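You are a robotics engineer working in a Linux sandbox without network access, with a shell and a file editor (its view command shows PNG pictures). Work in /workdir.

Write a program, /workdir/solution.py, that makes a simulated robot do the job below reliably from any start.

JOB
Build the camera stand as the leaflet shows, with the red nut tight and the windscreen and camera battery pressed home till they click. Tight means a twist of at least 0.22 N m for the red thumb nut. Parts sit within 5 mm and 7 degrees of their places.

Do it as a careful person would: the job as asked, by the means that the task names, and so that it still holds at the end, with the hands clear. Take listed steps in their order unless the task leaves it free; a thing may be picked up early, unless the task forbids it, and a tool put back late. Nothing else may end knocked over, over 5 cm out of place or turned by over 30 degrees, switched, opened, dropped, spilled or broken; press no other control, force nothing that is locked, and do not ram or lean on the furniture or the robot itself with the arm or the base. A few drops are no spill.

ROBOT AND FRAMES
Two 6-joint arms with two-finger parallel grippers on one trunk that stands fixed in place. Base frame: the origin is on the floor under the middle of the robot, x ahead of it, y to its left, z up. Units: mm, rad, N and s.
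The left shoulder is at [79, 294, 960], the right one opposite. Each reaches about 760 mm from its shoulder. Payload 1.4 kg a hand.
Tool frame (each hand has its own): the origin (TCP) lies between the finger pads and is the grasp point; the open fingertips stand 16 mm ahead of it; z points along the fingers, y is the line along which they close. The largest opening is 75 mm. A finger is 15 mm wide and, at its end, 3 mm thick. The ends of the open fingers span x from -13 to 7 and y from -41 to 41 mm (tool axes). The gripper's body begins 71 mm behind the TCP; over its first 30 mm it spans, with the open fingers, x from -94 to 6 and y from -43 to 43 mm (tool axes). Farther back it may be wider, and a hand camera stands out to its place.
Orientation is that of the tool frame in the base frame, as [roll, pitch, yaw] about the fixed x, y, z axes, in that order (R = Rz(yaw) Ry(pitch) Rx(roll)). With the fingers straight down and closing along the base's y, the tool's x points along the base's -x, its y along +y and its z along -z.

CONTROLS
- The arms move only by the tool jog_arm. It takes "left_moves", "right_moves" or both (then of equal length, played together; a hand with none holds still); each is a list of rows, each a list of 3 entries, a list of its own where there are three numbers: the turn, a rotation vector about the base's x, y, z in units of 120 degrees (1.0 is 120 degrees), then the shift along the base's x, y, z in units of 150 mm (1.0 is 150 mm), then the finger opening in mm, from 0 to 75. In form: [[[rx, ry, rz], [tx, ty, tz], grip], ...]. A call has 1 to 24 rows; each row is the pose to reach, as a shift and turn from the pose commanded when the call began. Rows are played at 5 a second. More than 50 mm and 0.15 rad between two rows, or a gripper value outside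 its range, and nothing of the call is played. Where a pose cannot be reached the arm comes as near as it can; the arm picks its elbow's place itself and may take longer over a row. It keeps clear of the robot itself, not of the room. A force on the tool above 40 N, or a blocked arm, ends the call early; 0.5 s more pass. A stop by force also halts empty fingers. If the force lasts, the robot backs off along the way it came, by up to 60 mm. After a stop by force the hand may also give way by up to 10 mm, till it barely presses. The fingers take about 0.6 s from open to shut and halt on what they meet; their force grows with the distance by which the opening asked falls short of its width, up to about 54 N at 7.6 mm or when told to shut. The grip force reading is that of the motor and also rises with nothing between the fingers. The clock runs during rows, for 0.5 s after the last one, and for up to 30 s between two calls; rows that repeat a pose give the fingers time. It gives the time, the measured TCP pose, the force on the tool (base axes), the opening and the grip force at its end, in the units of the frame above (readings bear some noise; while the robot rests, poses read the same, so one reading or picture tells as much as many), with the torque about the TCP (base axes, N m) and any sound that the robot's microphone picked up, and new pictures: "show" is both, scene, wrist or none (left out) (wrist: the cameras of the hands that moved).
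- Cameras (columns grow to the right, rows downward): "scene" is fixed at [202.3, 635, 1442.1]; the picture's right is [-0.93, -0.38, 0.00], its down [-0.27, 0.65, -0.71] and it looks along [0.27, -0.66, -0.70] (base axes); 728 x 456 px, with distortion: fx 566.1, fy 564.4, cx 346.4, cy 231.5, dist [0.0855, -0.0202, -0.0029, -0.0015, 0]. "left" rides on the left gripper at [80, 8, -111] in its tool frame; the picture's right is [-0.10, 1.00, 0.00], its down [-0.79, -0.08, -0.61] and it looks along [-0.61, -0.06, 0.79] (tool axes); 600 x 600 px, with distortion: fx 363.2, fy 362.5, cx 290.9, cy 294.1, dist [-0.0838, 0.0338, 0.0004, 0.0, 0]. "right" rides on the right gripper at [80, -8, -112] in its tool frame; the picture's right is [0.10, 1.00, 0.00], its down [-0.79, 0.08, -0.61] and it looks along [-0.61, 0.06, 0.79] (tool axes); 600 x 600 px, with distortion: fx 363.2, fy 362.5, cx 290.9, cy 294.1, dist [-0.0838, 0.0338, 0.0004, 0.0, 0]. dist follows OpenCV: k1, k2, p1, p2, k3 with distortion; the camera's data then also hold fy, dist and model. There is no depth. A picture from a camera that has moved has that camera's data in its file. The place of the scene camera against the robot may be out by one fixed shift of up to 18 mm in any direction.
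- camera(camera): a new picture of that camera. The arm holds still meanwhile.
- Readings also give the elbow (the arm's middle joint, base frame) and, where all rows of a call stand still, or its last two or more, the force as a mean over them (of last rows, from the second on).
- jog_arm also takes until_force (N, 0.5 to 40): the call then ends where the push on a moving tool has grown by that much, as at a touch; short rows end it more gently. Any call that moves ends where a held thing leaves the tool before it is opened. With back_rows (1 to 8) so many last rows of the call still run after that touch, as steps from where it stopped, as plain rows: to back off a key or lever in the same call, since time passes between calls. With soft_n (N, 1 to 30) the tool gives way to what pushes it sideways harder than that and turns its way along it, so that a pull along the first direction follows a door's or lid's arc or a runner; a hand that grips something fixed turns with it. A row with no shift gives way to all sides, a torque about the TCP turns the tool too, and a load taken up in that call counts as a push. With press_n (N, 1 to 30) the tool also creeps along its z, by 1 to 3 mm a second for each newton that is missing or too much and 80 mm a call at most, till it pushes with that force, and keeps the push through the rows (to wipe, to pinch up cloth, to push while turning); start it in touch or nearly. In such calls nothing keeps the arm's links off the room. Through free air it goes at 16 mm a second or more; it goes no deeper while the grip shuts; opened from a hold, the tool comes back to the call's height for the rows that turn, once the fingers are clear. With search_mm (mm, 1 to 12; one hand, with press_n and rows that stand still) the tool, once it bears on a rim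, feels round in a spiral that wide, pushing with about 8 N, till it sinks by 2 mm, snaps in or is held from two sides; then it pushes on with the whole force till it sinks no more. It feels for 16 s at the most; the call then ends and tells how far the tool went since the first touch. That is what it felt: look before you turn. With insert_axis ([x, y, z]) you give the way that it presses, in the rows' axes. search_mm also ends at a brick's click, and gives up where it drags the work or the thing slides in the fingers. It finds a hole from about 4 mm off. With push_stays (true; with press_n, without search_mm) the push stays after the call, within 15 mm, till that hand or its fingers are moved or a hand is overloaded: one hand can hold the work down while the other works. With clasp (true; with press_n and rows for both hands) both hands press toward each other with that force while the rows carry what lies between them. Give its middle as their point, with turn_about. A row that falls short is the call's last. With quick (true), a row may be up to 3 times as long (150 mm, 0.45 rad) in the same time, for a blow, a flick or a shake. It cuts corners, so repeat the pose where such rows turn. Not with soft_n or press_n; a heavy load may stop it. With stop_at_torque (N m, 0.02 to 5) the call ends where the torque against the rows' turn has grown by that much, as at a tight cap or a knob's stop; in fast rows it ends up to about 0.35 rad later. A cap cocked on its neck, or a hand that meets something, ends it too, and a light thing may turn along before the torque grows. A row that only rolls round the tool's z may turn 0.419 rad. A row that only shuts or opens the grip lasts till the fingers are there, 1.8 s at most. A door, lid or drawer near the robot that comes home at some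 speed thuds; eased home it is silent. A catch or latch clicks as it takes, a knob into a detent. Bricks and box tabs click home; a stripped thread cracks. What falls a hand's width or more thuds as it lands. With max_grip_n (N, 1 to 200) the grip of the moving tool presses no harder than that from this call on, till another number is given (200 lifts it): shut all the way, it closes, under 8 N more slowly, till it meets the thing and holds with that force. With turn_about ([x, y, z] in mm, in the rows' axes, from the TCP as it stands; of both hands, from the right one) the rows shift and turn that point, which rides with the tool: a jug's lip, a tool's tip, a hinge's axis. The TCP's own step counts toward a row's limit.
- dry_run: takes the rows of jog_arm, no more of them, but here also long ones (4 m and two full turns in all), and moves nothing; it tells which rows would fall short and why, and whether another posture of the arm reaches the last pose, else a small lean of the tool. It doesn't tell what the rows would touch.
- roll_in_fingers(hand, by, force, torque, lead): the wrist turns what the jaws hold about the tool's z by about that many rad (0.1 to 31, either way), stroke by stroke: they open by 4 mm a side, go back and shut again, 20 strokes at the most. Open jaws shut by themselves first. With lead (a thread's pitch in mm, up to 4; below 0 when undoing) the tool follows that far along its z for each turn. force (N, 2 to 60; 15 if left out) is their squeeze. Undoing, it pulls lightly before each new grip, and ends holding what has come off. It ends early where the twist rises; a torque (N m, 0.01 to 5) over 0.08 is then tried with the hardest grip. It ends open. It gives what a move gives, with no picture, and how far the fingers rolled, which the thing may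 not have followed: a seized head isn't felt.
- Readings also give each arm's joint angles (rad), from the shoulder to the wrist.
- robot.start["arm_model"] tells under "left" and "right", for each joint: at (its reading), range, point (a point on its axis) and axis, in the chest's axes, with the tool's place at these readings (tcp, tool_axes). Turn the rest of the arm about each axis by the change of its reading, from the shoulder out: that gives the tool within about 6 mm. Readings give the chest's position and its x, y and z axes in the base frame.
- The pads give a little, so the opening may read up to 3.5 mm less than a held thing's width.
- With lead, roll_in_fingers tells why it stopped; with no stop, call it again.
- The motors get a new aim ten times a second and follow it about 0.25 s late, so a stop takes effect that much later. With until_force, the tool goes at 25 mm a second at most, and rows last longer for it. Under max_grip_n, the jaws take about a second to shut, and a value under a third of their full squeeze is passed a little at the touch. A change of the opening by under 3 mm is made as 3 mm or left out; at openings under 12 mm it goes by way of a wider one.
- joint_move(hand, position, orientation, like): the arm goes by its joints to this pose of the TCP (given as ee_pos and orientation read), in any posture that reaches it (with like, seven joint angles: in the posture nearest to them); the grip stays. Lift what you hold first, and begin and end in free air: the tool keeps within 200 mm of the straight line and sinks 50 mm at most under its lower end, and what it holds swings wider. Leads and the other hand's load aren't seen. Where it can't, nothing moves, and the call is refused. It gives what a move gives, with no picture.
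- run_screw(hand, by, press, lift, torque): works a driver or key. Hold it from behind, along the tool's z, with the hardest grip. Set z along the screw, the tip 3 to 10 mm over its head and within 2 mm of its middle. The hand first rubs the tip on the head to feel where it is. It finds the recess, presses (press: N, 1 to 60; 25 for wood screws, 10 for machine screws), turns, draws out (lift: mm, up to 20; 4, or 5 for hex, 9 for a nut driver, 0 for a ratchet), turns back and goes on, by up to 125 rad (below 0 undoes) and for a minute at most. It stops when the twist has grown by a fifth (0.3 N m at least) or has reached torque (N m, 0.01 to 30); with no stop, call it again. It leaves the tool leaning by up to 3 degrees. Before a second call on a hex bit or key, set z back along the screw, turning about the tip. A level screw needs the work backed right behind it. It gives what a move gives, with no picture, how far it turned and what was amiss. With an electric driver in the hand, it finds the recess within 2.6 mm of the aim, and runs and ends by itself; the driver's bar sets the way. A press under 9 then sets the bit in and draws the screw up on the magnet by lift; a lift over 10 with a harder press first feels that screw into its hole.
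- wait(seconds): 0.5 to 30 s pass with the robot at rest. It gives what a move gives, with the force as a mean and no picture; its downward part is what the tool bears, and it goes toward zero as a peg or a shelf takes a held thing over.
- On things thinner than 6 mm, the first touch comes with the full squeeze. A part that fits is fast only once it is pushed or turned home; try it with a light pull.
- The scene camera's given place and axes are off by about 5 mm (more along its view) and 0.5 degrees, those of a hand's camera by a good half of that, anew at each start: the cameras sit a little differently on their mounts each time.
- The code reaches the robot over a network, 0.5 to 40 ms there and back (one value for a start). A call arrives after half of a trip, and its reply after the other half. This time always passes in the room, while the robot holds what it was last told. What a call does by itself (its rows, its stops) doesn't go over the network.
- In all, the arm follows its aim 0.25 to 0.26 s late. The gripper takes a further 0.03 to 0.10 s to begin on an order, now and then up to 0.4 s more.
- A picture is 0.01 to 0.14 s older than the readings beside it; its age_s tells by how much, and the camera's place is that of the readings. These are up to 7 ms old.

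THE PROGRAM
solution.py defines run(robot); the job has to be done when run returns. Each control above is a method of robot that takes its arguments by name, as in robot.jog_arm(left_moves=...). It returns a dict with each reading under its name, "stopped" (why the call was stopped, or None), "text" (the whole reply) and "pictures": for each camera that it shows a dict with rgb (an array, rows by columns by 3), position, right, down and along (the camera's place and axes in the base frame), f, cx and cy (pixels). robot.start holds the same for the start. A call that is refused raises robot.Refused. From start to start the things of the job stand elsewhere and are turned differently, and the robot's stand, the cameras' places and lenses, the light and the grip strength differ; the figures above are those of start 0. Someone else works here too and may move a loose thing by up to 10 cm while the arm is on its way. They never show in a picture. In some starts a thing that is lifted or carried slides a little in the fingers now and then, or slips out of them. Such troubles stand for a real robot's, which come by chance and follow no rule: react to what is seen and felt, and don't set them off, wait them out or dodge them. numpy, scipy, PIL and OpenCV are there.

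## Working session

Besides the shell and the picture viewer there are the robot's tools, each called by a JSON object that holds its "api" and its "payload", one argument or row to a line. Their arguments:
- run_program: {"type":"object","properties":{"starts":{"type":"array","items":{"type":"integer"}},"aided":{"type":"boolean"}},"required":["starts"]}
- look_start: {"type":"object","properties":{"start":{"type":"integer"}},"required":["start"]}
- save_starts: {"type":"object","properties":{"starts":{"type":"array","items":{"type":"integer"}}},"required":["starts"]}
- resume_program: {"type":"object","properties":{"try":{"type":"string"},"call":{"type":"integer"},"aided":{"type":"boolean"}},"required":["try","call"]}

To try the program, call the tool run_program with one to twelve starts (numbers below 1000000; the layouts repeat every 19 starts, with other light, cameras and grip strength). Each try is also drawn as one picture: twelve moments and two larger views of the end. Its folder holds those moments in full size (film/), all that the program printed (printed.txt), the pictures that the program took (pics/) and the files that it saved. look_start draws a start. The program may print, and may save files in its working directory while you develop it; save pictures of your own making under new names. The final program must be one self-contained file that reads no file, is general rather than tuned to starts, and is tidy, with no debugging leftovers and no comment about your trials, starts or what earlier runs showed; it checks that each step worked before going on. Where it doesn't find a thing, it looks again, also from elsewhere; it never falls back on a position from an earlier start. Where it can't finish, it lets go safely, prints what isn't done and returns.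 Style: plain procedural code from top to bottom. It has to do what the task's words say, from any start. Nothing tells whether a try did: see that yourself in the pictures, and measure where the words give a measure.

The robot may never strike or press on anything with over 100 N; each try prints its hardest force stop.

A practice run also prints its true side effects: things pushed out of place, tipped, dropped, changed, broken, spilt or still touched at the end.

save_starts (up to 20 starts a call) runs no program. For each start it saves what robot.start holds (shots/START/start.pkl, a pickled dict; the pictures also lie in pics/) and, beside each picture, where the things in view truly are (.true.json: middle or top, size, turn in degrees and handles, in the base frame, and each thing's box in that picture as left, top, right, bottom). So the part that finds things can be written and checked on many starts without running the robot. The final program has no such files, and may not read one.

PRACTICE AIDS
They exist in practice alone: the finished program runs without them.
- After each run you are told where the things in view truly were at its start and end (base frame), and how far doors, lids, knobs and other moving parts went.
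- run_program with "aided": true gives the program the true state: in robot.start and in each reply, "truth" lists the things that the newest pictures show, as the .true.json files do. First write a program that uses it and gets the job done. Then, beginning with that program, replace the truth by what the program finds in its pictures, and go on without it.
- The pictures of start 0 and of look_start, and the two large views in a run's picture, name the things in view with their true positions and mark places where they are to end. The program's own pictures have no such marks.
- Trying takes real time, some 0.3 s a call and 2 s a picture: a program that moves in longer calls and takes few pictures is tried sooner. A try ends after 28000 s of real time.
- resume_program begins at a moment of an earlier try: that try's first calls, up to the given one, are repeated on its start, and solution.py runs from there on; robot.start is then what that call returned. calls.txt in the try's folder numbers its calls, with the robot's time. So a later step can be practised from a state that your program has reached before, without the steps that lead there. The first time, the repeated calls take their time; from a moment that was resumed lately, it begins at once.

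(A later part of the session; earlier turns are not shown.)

{"api": "run_program", "payload": {
  "starts": [20,22,23,26,29,33]
}}

```text
start 20: the program ran to its end; ended at 225 s after 82 calls; force stops 0; side effects: none; picture: runs/040_start20/film.png
truly, at the start (base frame, mm): silver post middle [553.0, 175.0, 839.0], turned -90.0 degrees; blue camera arm middle [508.0, 364.0, 753.0], turned -172.0 degrees; black camera middle [395.0, -182.0, 775.0], turned -6.0 degrees; small lamp middle [587.0, -120.0, 757.0], turned 35.0 degrees; white diffuser middle [478.0, -255.0, 770.0], turned -90.0 degrees; silver microphone middle [568.0, -270.0, 789.0], turned -90.0 degrees; red thumb nut middle [304.0, 15.0, 756.0], turned 109.0 degrees; yellow camera battery middle [455.0, -325.0, 748.0], turned -77.0 degrees; orange windscreen middle [314.0, -86.0, 759.0], turned -120.0 degrees; stand plate middle [448.0, 0.0, 767.0], turned -90.0 degrees; grey kit board middle [458.0, 0.0, 755.0], turned -90.0 degrees
truly, at the end (base frame, mm): silver post middle [553.0, 175.0, 839.0], turned -90.0 degrees; blue camera arm middle [508.0, 364.0, 753.0], turned -172.0 degrees; black camera middle [395.0, -181.0, 775.0], turned -4.0 degrees; small lamp middle [510.0, 76.0, 805.0], turned -90.0 degrees; white diffuser middle [478.0, -255.0, 770.0], turned -90.0 degrees; silver microphone middle [568.0, -270.0, 789.0], turned -90.0 degrees; red thumb nut middle [304.0, 15.0, 756.0], turned 109.0 degrees; yellow camera battery middle [455.0, -325.0, 748.0], turned -77.0 degrees; orange windscreen middle [314.0, -86.0, 759.0], turned -120.0 degrees; stand plate middle [448.0, 0.0, 767.0], turned -90.0 degrees; grey kit board middle [458.0, 0.0, 755.0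], turned -90.0 degrees; stand leaflet middle [738.0, 0.0, 873.0], turned -90.0 degrees; grey tray middle [738.0, 375.0, 760.0], turned -90.0 degrees; yellow cloth middle [746.0, 397.0, 763.0], its own corners [[767.0, 285.0, 745.0], [777.0, 400.0, 745.0], [667.0, 472.0, 745.0], [801.0, 364.0, 745.0]], 21% lying open
[36] the lamp is not where it was

start 22: the program ran to its end; ended at 254 s after 100 calls; force stops 0; side effects: none; picture: runs/040_start22/film.png
truly, at the start (base frame, mm): silver post middle [553.0, 275.0, 839.0], turned -90.0 degrees; blue camera arm middle [398.0, 380.0, 755.0], turned 92.0 degrees; black camera middle [392.0, -80.0, 775.0], turned 61.0 degrees; small lamp middle [569.0, 120.0, 757.0], turned 150.0 degrees; white diffuser middle [478.0, -155.0, 770.0], turned -90.0 degrees; silver microphone middle [568.0, -170.0, 789.0], turned -90.0 degrees; red thumb nut middle [427.0, 247.0, 756.0], turned 136.0 degrees; yellow camera battery middle [562.0, -276.0, 746.0], turned 118.0 degrees; orange windscreen middle [293.0, 59.0, 759.0], turned -147.0 degrees; stand plate middle [448.0, 100.0, 767.0], turned -90.0 degrees; grey kit board middle [458.0, 100.0, 755.0], turned -90.0 degrees; stand leaflet middle [751.0, 95.0, 873.0], turned -91.0 degrees
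truly, at the end (base frame, mm): silver post middle [553.0, 275.0, 839.0], turned -90.0 degrees; blue camera arm middle [398.0, 380.0, 755.0], turned 92.0 degrees; black camera middle [392.0, -80.0, 775.0], turned 62.0 degrees; small lamp middle [509.0, 176.0, 805.0], turned -90.0 degrees; white diffuser middle [478.0, -155.0, 770.0], turned -90.0 degrees; silver microphone middle [568.0, -170.0, 789.0], turned -90.0 degrees; red thumb nut middle [427.0, 247.0, 756.0], turned 136.0 degrees; yellow camera battery middle [562.0, -276.0, 746.0], turned 118.0 degrees; orange windscreen middle [293.0, 59.0, 759.0], turned -147.0 degrees; stand plate middle [448.0, 100.0, 767.0], turned -90.0 degrees; grey kit board middle [458.0, 100.0, 755.0], turned -90.0 degrees; stand leaflet middle [751.0, 95.0, 873.0], turned -91.0 degrees; grey tray middle [738.0, 475.0, 760.0], turned -90.0 degrees; yellow cloth middle [746.0, 496.0, 763.0], its own corners [[767.0, 385.0, 745.0], [777.0, 499.0, 745.0], [667.0, 572.0, 745.0], [801.0, 464.0, 745.0]], 21% lying open
[19] no hand can get at the lamp

start 23: the program ran to its end; ended at 215 s after 79 calls; force stops 0; side effects: none; picture: runs/040_start23/film.png
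truly, at the start (base frame, mm): silver post middle [553.0, 225.0, 839.0], turned -90.0 degrees; blue camera arm middle [476.0, 265.0, 755.0], turned -12.0 degrees; black camera middle [305.0, 123.0, 774.0], turned 52.0 degrees; small lamp middle [570.0, -60.0, 757.0], turned 79.0 degrees; white diffuser middle [478.0, -205.0, 770.0], turned -90.0 degrees; silver microphone middle [568.0, -220.0, 789.0], turned -90.0 degrees; red thumb nut middle [298.0, 224.0, 756.0], turned -122.0 degrees; yellow camera battery middle [376.0, -258.0, 751.0], turned 32.0 degrees; orange windscreen middle [326.0, -70.0, 759.0], turned -60.0 degrees; stand plate middle [448.0, 50.0, 767.0], turned -90.0 degrees; grey kit board middle [458.0, 50.0, 755.0], turned -90.0 degrees
truly, at the end (base frame, mm): silver post middle [553.0, 225.0, 839.0], turned -90.0 degrees; blue camera arm middle [476.0, 265.0, 755.0], turned -12.0 degrees; black camera middle [305.0, 123.0, 774.0], turned 52.0 degrees; small lamp middle [509.0, 126.0, 805.0], turned -90.0 degrees; white diffuser middle [478.0, -205.0, 770.0], turned -90.0 degrees; red thumb nut middle [298.0, 224.0, 756.0], turned -122.0 degrees; yellow camera battery middle [376.0, -258.0, 751.0], turned 32.0 degrees; orange windscreen middle [326.0, -70.0, 759.0], turned -60.0 degrees; stand plate middle [448.0, 50.0, 767.0], turned -90.0 degrees; grey kit board middle [458.0, 50.0, 755.0], turned -90.0 degrees; stand leaflet middle [745.0, 53.0, 873.0], turned -91.0 degrees; grey tray middle [738.0, 425.0, 760.0], turned -90.0 degrees; yellow cloth middle [746.0, 446.0, 763.0], its own corners [[767.0, 335.0, 745.0], [777.0, 449.0, 745.0], [667.0, 522.0, 745.0], [801.0, 414.0, 745.0]], 21% lying open

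start 26: the program ran to its end; ended at 199 s after 77 calls; force stops 0; side effects: none; picture: runs/040_start26/film.png
truly, at the start (base frame, mm): silver post middle [553.0, 275.0, 839.0], turned -90.0 degrees; blue camera arm middle [421.0, 281.0, 755.0], turned -123.0 degrees; black camera middle [318.0, 63.0, 774.0], turned -115.0 degrees; small lamp middle [581.0, -29.0, 757.0], turned 49.0 degrees; white diffuser middle [478.0, -155.0, 770.0], turned -90.0 degrees; silver microphone middle [568.0, -170.0, 789.0], turned -90.0 degrees; red thumb nut middle [289.0, 131.0, 756.0], turned -81.0 degrees; yellow camera battery middle [420.0, -141.0, 751.0], turned 24.0 degrees; orange windscreen middle [323.0, -2.0, 759.0], turned 106.0 degrees; stand plate middle [448.0, 100.0, 767.0], turned -90.0 degrees; grey kit board middle [458.0, 100.0, 755.0], turned -90.0 degrees; stand leaflet middle [745.0, 88.0, 873.0], turned -90.0 degrees
truly, at the end (base frame, mm): silver post middle [553.0, 275.0, 839.0], turned -90.0 degrees; blue camera arm middle [421.0, 281.0, 755.0], turned -123.0 degrees; black camera middle [318.0, 63.0, 774.0], turned -115.0 degrees; small lamp middle [510.0, 176.0, 805.0], turned -90.0 degrees; white diffuser middle [478.0, -155.0, 770.0], turned -90.0 degrees; silver microphone middle [568.0, -170.0, 789.0], turned -90.0 degrees; red thumb nut middle [289.0, 131.0, 756.0], turned -81.0 degrees; yellow camera battery middle [420.0, -141.0, 751.0], turned 24.0 degrees; stand plate middle [448.0, 100.0, 767.0], turned -90.0 degrees; grey kit board middle [458.0, 100.0, 755.0], turned -90.0 degrees; stand leaflet middle [745.0, 88.0, 873.0], turned -90.0 degrees; grey tray middle [738.0, 475.0, 760.0], turned -90.0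 degrees; yellow cloth middle [746.0, 496.0, 763.0], its own corners [[767.0, 385.0, 745.0], [777.0, 499.0, 745.0], [667.0, 572.0, 745.0], [801.0, 464.0, 745.0]], 21% lying open
[19] no hand can get at the lamp

start 29: the program ran to its end; ended at 194 s after 76 calls; force stops 0; side effects: none; picture: runs/040_start29/film.png
truly, at the start (base frame, mm): silver post middle [603.0, 175.0, 839.0], turned -90.0 degrees; blue camera arm middle [545.0, 308.0, 755.0], turned 39.0 degrees; black camera middle [355.0, 22.0, 774.0], turned -31.0 degrees; small lamp middle [629.0, -94.0, 757.0], turned -28.0 degrees; white diffuser middle [528.0, -255.0, 770.0], turned -90.0 degrees; silver microphone middle [618.0, -270.0, 789.0], turned -90.0 degrees; red thumb nut middle [455.0, 154.0, 756.0], turned -32.0 degrees; yellow camera battery middle [557.0, -272.0, 751.0], turned -179.0 degrees; orange windscreen middle [343.0, -166.0, 759.0], turned 153.0 degrees
truly, at the end (base frame, mm): silver post middle [603.0, 175.0, 839.0], turned -90.0 degrees; blue camera arm middle [545.0, 308.0, 755.0], turned 39.0 degrees; black camera middle [355.0, 22.0, 774.0], turned -31.0 degrees; small lamp middle [559.0, 76.0, 805.0], turned -90.0 degrees; silver microphone middle [618.0, -270.0, 789.0], turned -90.0 degrees; red thumb nut middle [455.0, 154.0, 756.0], turned -32.0 degrees; yellow camera battery middle [557.0, -272.0, 751.0], turned -179.0 degrees; stand plate middle [498.0, 0.0, 767.0], turned -90.0 degrees; grey kit board middle [508.0, 0.0, 755.0], turned -90.0 degrees; stand leaflet middle [788.0, 0.0, 873.0], turned -90.0 degrees; grey tray middle [788.0, 375.0, 760.0], turned -90.0 degrees; yellow cloth middle [796.0, 396.0, 763.0], its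 own corners [[817.0, 285.0, 745.0], [827.0, 399.0, 745.0], [717.0, 472.0, 745.0], [851.0, 364.0, 745.0]], 21% lying open

start 33: the program ran to its end; ended at 205 s after 78 calls; force stops 0; side effects: none; picture: runs/040_start33/film.png
truly, at the start (base frame, mm): silver post middle [603.0, 275.0, 839.0], turned -90.0 degrees; blue camera arm middle [523.0, 285.0, 755.0], turned -179.0 degrees; black camera middle [364.0, 96.0, 774.0], turned -60.0 degrees; small lamp middle [564.0, -78.0, 757.0], turned -155.0 degrees; white diffuser middle [528.0, -155.0, 770.0], turned -90.0 degrees; silver microphone middle [618.0, -170.0, 789.0], turned -90.0 degrees; red thumb nut middle [345.0, 242.0, 756.0], turned 16.0 degrees; yellow camera battery middle [419.0, -192.0, 751.0], turned 81.0 degrees; orange windscreen middle [368.0, 170.0, 759.0], turned 129.0 degrees; stand plate middle [498.0, 100.0, 767.0], turned -90.0 degrees; grey kit board middle [508.0, 100.0, 755.0], turned -90.0 degrees
truly, at the end (base frame, mm): silver post middle [603.0, 275.0, 839.0], turned -90.0 degrees; blue camera arm middle [523.0, 285.0, 755.0], turned -179.0 degrees; black camera middle [364.0, 96.0, 774.0], turned -60.0 degrees; small lamp middle [559.0, 176.0, 805.0], turned -90.0 degrees; silver microphone middle [618.0, -170.0, 789.0], turned -90.0 degrees; red thumb nut middle [345.0, 242.0, 756.0], turned 16.0 degrees; yellow camera battery middle [419.0, -192.0, 751.0], turned 81.0 degrees; orange windscreen middle [368.0, 170.0, 759.0], turned 129.0 degrees; stand plate middle [498.0, 100.0, 767.0], turned -90.0 degrees; grey kit board middle [508.0, 100.0, 755.0], turned -90.0 degrees; stand leaflet middle [798.0, -30.0, 873.0], turned -88.0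 degrees; grey tray middle [788.0, 475.0, 760.0], turned -90.0 degrees; yellow cloth middle [796.0, 496.0, 763.0], its own corners [[817.0, 385.0, 745.0], [827.0, 499.0, 745.0], [717.0, 572.0, 745.0], [851.0, 464.0, 745.0]], 21% lying open
```

```bash
cd /workdir && W=190 ./lg 040 "take|put_aside|let_go|adopt lamp|TROUBLE|heard|DONE|hand_over" | awk '/^==/{n=0} {if(n<9)print; n++}' | grep -v "^\[1[89].*adopt"
```

```text
== 040_start20
[17 51s]   adopt lamp [ 139.3 -120.2   12.1] up [ 1. -0.  0.] 0.82 0.95 825 [970, 871]
[17 51s] take lamp right w39.5 PINCH slant[0. 0. 0.]0 p[ 137.7 -160.5   26.5] tilt31 az36 grasp [14.3 24.1 84.1] [-0.9 -0.5 -0. ]
[24 95s] put_aside lamp
[26 103s] let_go F [-1.1  0.4  1.7] slack (0.5 -0.7 -1.3|-0.1 -0.3 -0.2)
[32 117s]   adopt lamp [-89.5 174.8  13.9] up [ 1. -0. -0.] 0.96 0.92 358 [491, 420]
[34 123s]   adopt lamp [-89.  174.2  12.2] up [ 1. -0. -0.] 0.94 0.80 716 [844, 702]
[34 123s] take lamp left w8.0 slant[0. 0. 0.]0 p[-92.2 182.5  20.3] tilt14 az-68 grasp [ 7.4  0.  43. ] [-1.   0.   0.3]
[36 133s] TROUBLE mount:2470 mount:2319 bring_home:2235 pick_up:1915 take:1814 Trouble('the lamp is not where it was')
== 040_start22
[19 52s] TROUBLE mount:2470 mount:2319 bring_home:2235 pick_up:1912 fetch:1900 choose_pinch:1739 Trouble('no hand can get at the lamp')
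[23 88s]   adopt lamp [121.6  20.   11.5] up [1. 0. 0.] 0.83 0.96 327 [478]
[25 94s]   adopt lamp [122.   19.9  11.7] up [1. 0. 0.] 0.87 0.95 557 [809]
[25 94s] take lamp left w39.5 slant[0. 0. 0.]0 p[149.7  40.8  21. ] tilt46 az-30 grasp [ 8.4 13.6 84. ] [-0.7  0.7  0. ]
[33 116s] hand_over p[-133.2   92.6  166.8] tilt53 az-87
[36 125s] take lamp right w62.0 slant[0. 0. 0.]0 p[-131.1   84.6  180. ] tilt82 az85 grasp [-2.6  0.  84.7] [ 1.   0.  -0.3]
[47 150s] hand_over p[-171.2  -50.4  129.5] tilt42 az95
== 040_start23
[18 52s] take lamp right w8.0 PINCH slant[0. 0. 0.]0 p[  86.2 -107.1   26. ] tilt36 az40 grasp [13.7  4.2 16. ] [-0.8 -0.5  0.4]
[24 95s] put_aside lamp
[26 102s] let_go F [-1.  -0.5  6.4] slack (-3.0 -1.4 -5.2|-0.3 1.2 0.2)
[32 117s]   adopt lamp [-12.9 -39.   19.1] up [ 1. -0.  0.] 0.94 0.54 310 [326]
[35 127s]   adopt lamp [-12.9 -39.   19.2] up [ 1. -0. -0.] 0.92 0.53 707 [632]
[35 127s] take lamp right w8.0 slant[0. 0. 0.]0 p[-15.6 -34.8  27.2] tilt15 az118 grasp [ 7.4  0.  47. ] [-1.   0.  -0.3]
[42 148s] hand_over p[ -78.4 -288.8   89.9] tilt57 az90
== 040_start26
[19 54s] TROUBLE mount:2470 mount:2319 bring_home:2235 pick_up:1912 fetch:1900 choose_pinch:1739 Trouble('no hand can get at the lamp')
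[24 92s]   adopt lamp [ 133.3 -129.    12.7] up [ 1. -0. -0.] 0.78 0.95 364 [431]
[26 96s]   adopt lamp [ 133.7 -129.    12. ] up [ 1. -0. -0.] 0.82 0.97 702 [816]
[26 96s] take lamp right w39.5 slant[0. 0. 0.]0 p[ 142.9 -167.3   21.8] tilt31 az49 grasp [ 9.7 22.9 84. ] [-0.9 -0.5  0. ]
[33 114s] hand_over p[-117.5 -294.4  141.5] tilt65 az84
[36 125s] take lamp left w62.0 slant[0. 0. 0.]0 p[-128.2 -278.   113.5] tilt82 az-98 grasp [-2.6  0.  84.7] [ 1.   0.  -0.3]
[73 195s] let_go F [0.8 1.  2. ] slack (-0.5 0.3 -2.2|0.3 0.6 -0.1)
== 040_start29
[17 50s]   adopt lamp [131.5 -94.1  12.1] up [ 1. -0. -0.] 0.85 0.93 1795 [2552, 2001]
[17 50s] take lamp right w39.5 PINCH slant[0. 0. 0.]0 p[ 124.3 -129.2   26.9] tilt41 az3 grasp [ 14.3 -10.5  86.4] [-0.8 -0.5 -0.3]
[23 93s] put_aside lamp
[25 99s] let_go F [-0.1 -1.6  2.9] slack (-0.5 0.2 -1.9|0.2 0.2 0.2)
[30 108s]   adopt lamp [-19.2  -0.9  19.3] up [ 1. -0.  0.] 0.81 0.65 338 [359]
[32 112s]   adopt lamp [-19.   -0.7  19.3] up [ 1. -0.  0.] 0.83 0.58 644 [624]
[32 112s] take lamp right w8.0 slant[0. 0. 0.]0 p[-19.6   2.5  26.5] tilt30 az94 grasp [ 6.7  0.  48.9] [-0.9  0.  -0.5]
[39 131s] hand_over p[-124.  -214.3  107.1] tilt55 az69
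== 040_start33
[17 51s]   adopt lamp [  67.  -178.4   12.1] up [1. 0. 0.] 0.82 0.94 1518 [2280, 1871]
[17 51s] take lamp left w8.0 PINCH slant[0. 0. 0.]0 p[  76.6 -202.7   24.3] tilt40 az-51 grasp [12.  -1.3 26.1] [-0.8  0.1 -0.6]
[24 95s] put_aside lamp
[27 104s] let_go F [0.5 0.  1.3] slack (-0.6 -0.5 -1.7|-0.1 0.1 0.1)
[32 114s]   adopt lamp [-21.9 -28.1  19.4] up [1. 0. 0.] 0.96 0.84 326 [483, 353]
[34 120s]   adopt lamp [-21.8 -28.1  19.2] up [ 1.  0. -0.] 0.95 0.25 734 [634, 360]
[35 131s] take lamp right w8.0 slant[0. 0. 0.]0 p[-21.2 -28.1  30.7] tilt30 az10 grasp [11.   0.  51.4] [-0.9  0.  -0.5]
[42 143s] hand_over p[-132.6 -280.8   93.4] tilt53 az94
```

```bash
cd /workdir && ls && ls src tmp | head -80 && diff -r tmp/src_038 src | head -400
```

```text
aa.py
ba.py
d1.py
data.py
dev.py
drop.py
e1.py
e2.py
e3.py
ed.py
explib.py
hw.py
k1.py
k2.py
k3.py
k4.py
k5.py
k6.py
k7.py
kin.py
lay.py
lg
lib.py
lint.py
mf.py
mk.py
models0.py
mont.py
om.py
p1.py
p2.py
p3.py
p4.py
p5.py
p6.py
p7.py
pics
pinch.py
pl.py
r1.py
r2.py
runs
s1.py
shots
solution.py
src
st.py
start0
sv.py
t1.py
t2.py
t3.py
t4.py
t5.py
t6.py
t7.py
tmp
vis.py
vw.py
wv.py
x1.py
x2.py
x3.py
src:
a_geometry.py
b_models.py
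c_arm.py
d_vision.py
e_hands.py
f_motion.py
g_looking.py
h_finding.py
i_grasps.py
j_handling.py
k_fitting.py
z_run.py

tmp:
a.txt
b.txt
e.py
final_038.py
found.pkl
hook.py
k4.txt
k4_after.txt
k4_before.txt
lay
m.png
m0.png
m1.png
m2.png
m3.png
p004.pkl
p004b.pkl
p004c.pkl
p1_0_1_2_3.txt
p1_12_13_15.txt
p1_4_5_6_7.txt
p1_8_9_11.txt
p2a.txt
p2b.txt
poses_004.pkl
poses_005.pkl
q.py
src_028
src_029
src_030
src_032
src_036
src_038
w.py
diff -r tmp/src_038/b_models.py src/b_models.py
199c199
<         base="camera", seat=frame((0, 0, 39)), depth=19, slack=2, push=28, clicks=True),
---
>         holder=(-90, -250, 0, 10), base="camera", seat=frame((0, 0, 39)), depth=19, slack=2, push=28, clicks=True),
diff -r tmp/src_038/i_grasps.py src/i_grasps.py
109c109
<     score, found = np.where(free > reach + 12, free - 0.25 * out_of_the_way, -np.inf), []
---
>     score, found = np.where(free > 0.6 * reach, free - 0.25 * out_of_the_way, -np.inf), []
239c239
<     """The hand, the grasp, its width and the slant with which to pick a part up."""
---
>     """The hand, the grasp, its width and the slant with which to pick a part up; None if no hand can."""
245a246,247
>     if min(costs.min() for costs in first.values()) == np.inf:
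>         return None
248,250c250,253
<         side = min(HANDS, key=lambda side: (first[side] + values[side]).min())
<         k = (first[side] + values[side]).argmin()
<         if first[side][k] + values[side][k] < REGRASP * (regrasps + 1.5) or regrasps == 2:
---
>         totals = {side: first[side] + np.minimum(values[side], 5 * REGRASP) for side in HANDS}
>         side = min(HANDS, key=lambda side: totals[side].min())
>         k = totals[side].argmin()
>         if totals[side][k] < REGRASP * (regrasps + 1.5) or regrasps == 2:
252,254c255,256
<         values = with_regrasp(job, name, grasps, values, first)
<     if first[side][k] + values[side][k] == np.inf:
<         raise Trouble(f"no grasp leads the {name} to its place")
---
>         values = with_regrasp(job, name, grasps, values,
>                               {side: np.minimum(first[side], grasps.costs + 20) for side in HANDS})
256a259,291
> 
> 
> def pinches(S, pose, count):
>     """Random tool poses whose fingers close within 45 degrees of one of a part's grips; their widths and angles."""
>     chance = np.random.default_rng(0)
>     grips = [(carry(pose @ T, point), (pose @ T)[:3, :3] @ axis, width)
>              for T in S.turns for point, axis, width, _ in S.grips]
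>     chosen = chance.integers(len(grips), size=count)
>     points, axes, widths = (np.array(column, float)[chosen] for column in zip(*grips))
>     tools = np.tile(np.eye(4), (count, 1, 1))
>     tools[:, :3, :3] = Rotation.random(count, chance).as_matrix()
>     tools[:, :3, 3] = (points + np.cross(axes, chance.normal(size=(count, 3)) * 6)
>                        - tools[:, :3, 2] * chance.uniform(3, 13, (count, 1)))
>     angles = np.degrees(np.arccos(np.minimum(np.abs((axes * tools[:, :3, 1]).sum(1)), 1)))
>     keep = (angles < 45) & (tools[:, 2, 2] < -0.3)
>     return tools[keep], widths[keep], angles[keep]
> 
> 
> def choose_pinch(job, name):
>     """A hand, a grasp and a width that are too crude to build with, but will do to lift a part."""
>     b = job.things[name]
>     tools, widths, angles = pinches(b.shape, b.pose, 400000)
>     costs = np.array([tool_costs(hand, tools, widths, FREE_LIFT, None) for hand in job.hands.values()]) + angles / 20
>     order = np.argwhere(costs < np.inf)[np.argsort(costs[costs < np.inf])]
>     solids = {side: obstacles(job, hand, (name,), False) for side, hand in job.hands.items()}
>     for side, k in ((HANDS[h], k) for h, k in order):
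>         points = carry(inv(tools[k]) @ b.pose, b.shape.skin)
>         held = points[(np.abs(points[:, 0]) < 5) & (points[:, 2] < FINGERTIP - 2.5) & (points[:, 2] > -10), 1]
>         if (len(held) > 3 and np.ptp(held) > widths[k] - 1 and abs(held.min() + held.max()) < 8
>                 and distance(gripper(opened(widths[k])), np.vstack([points, points + 20 * Z])).min() > 2
>                 and tool_costs(job.hands[side], tools[[k]], widths[[k]], FREE_LIFT, solids[side])[0] < np.inf):
>             return job.hands[side], inv(b.pose) @ tools[k], widths[k]
>     raise Trouble(f"no hand can get at the {name}")
diff -r tmp/src_038/j_handling.py src/j_handling.py
68c68
< def take(job, hand, name, grasp, width, slant=np.eye(4)):
---
> def take(job, hand, name, grasp, width, slant=np.eye(4), excess=3):
88c88
<     if not max(width - 4 - b.shape.give, 1) < hand.width < width + 3:
---
>     if not max(width - 4 - b.shape.give, 1) < hand.width < width + excess:
140a141,168
> def put_aside(job, hand):
>     """Lays the held part down on a free spot: on one of its sides if the hand can do that, else as it hangs."""
>     name, b = hand.load, job.things[hand.load]
>     S, hanging = b.shape, frame(R=place_of(job, b)[:3, :3])
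>     hanging = frame(-carry(hanging, S.middle) * [1, 1, 0] - carry(hanging, S.corners)[:, 2].min() * Z) @ hanging
>     poses = [pose @ T for pose in resting_poses(job, name, S.rests[:max(S.firm, 1)], 6) for T in S.turns]
>     poses += resting_poses(job, name, [hanging], 6)
>     tools = np.reshape([raised(pose, height) @ inv(b.pose) for height in (3, 10, 25) for pose in poses], (-1, 4, 4))
>     widths, solids = np.full(len(tools), hand.held_width), obstacles(job, hand, (), False)
>     for k in np.flatnonzero(tool_costs(hand, tools, widths, 30, None, 10) < np.inf):
>         if tool_costs(hand, tools[[k]], widths[[k]], 30, solids, 10)[0] < np.inf:
>             park(job, job.hands[OTHER[hand.name]])
>             travel(job, hand, raised(tools[k], 30))
>             glide(job, hand, raised(tools[k], -2), 4)
>             return let_go(job, hand)
>     raise Trouble(f"there is no place to lay the {name} down")
> 
> 
> def fetch(job, name):
>     """Takes a part out of a tight spot and lays it down where there is more room."""
>     hand, grasp, width = choose_pinch(job, name)
>     park(job, job.hands[OTHER[hand.name]])
>     take(job, hand, name, grasp, width, excess=12)
>     glide(job, hand, raised(tool_pose(hand), FREE_LIFT), 6)
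>     put_aside(job, hand)
>     hunt(job, name)
> 
> 
143,144c171,174
<     hand, grasp, width, slant = choose_pick(job, name)
<     lift = lift_for(job, name)
---
>     pick, lift = choose_pick(job, name), lift_for(job, name)
>     if pick is None:
>         return fetch(job, name)
>     hand, grasp, width, slant = pick
210c240,241
<     raise Trouble(f"no regrasp leads the {name} to its place")
---
>     put_aside(job, hand)
>     hunt(job, name)
diff -r tmp/src_038/k_fitting.py src/k_fitting.py
252,253c252,253
<     b = job.things[name]
<     for _ in range(6):
---
>     for _ in range(10):
>         b = job.things[name]
255a256
>             continue
diff -r tmp/src_038/z_run.py src/z_run.py
56,73d55
< def put_aside(job, hand):
<     """Lays the held part down on a free spot: on one of its sides if the hand can do that, else as it hangs."""
<     name, b = hand.load, job.things[hand.load]
<     S, hanging = b.shape, frame(R=place_of(job, b)[:3, :3])
<     hanging = frame(-carry(hanging, S.middle) * [1, 1, 0] - carry(hanging, S.corners)[:, 2].min() * Z) @ hanging
<     poses = [pose @ T for pose in resting_poses(job, name, S.rests[:max(S.firm, 1)], 6) for T in S.turns]
<     poses += resting_poses(job, name, [hanging], 6)
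<     tools = np.reshape([raised(pose, height) @ inv(b.pose) for height in (3, 10, 25) for pose in poses], (-1, 4, 4))
<     widths, solids = np.full(len(tools), hand.held_width), obstacles(job, hand, (), False)
<     for k in np.flatnonzero(tool_costs(hand, tools, widths, 30, None, 10) < np.inf):
<         if tool_costs(hand, tools[[k]], widths[[k]], 30, solids, 10)[0] < np.inf:
<             park(job, job.hands[OTHER[hand.name]])
<             travel(job, hand, raised(tools[k], 30))
<             glide(job, hand, raised(tools[k], -2), 4)
<             return let_go(job, hand)
<     raise Trouble(f"there is no place to lay the {name} down")
< 
< 
```

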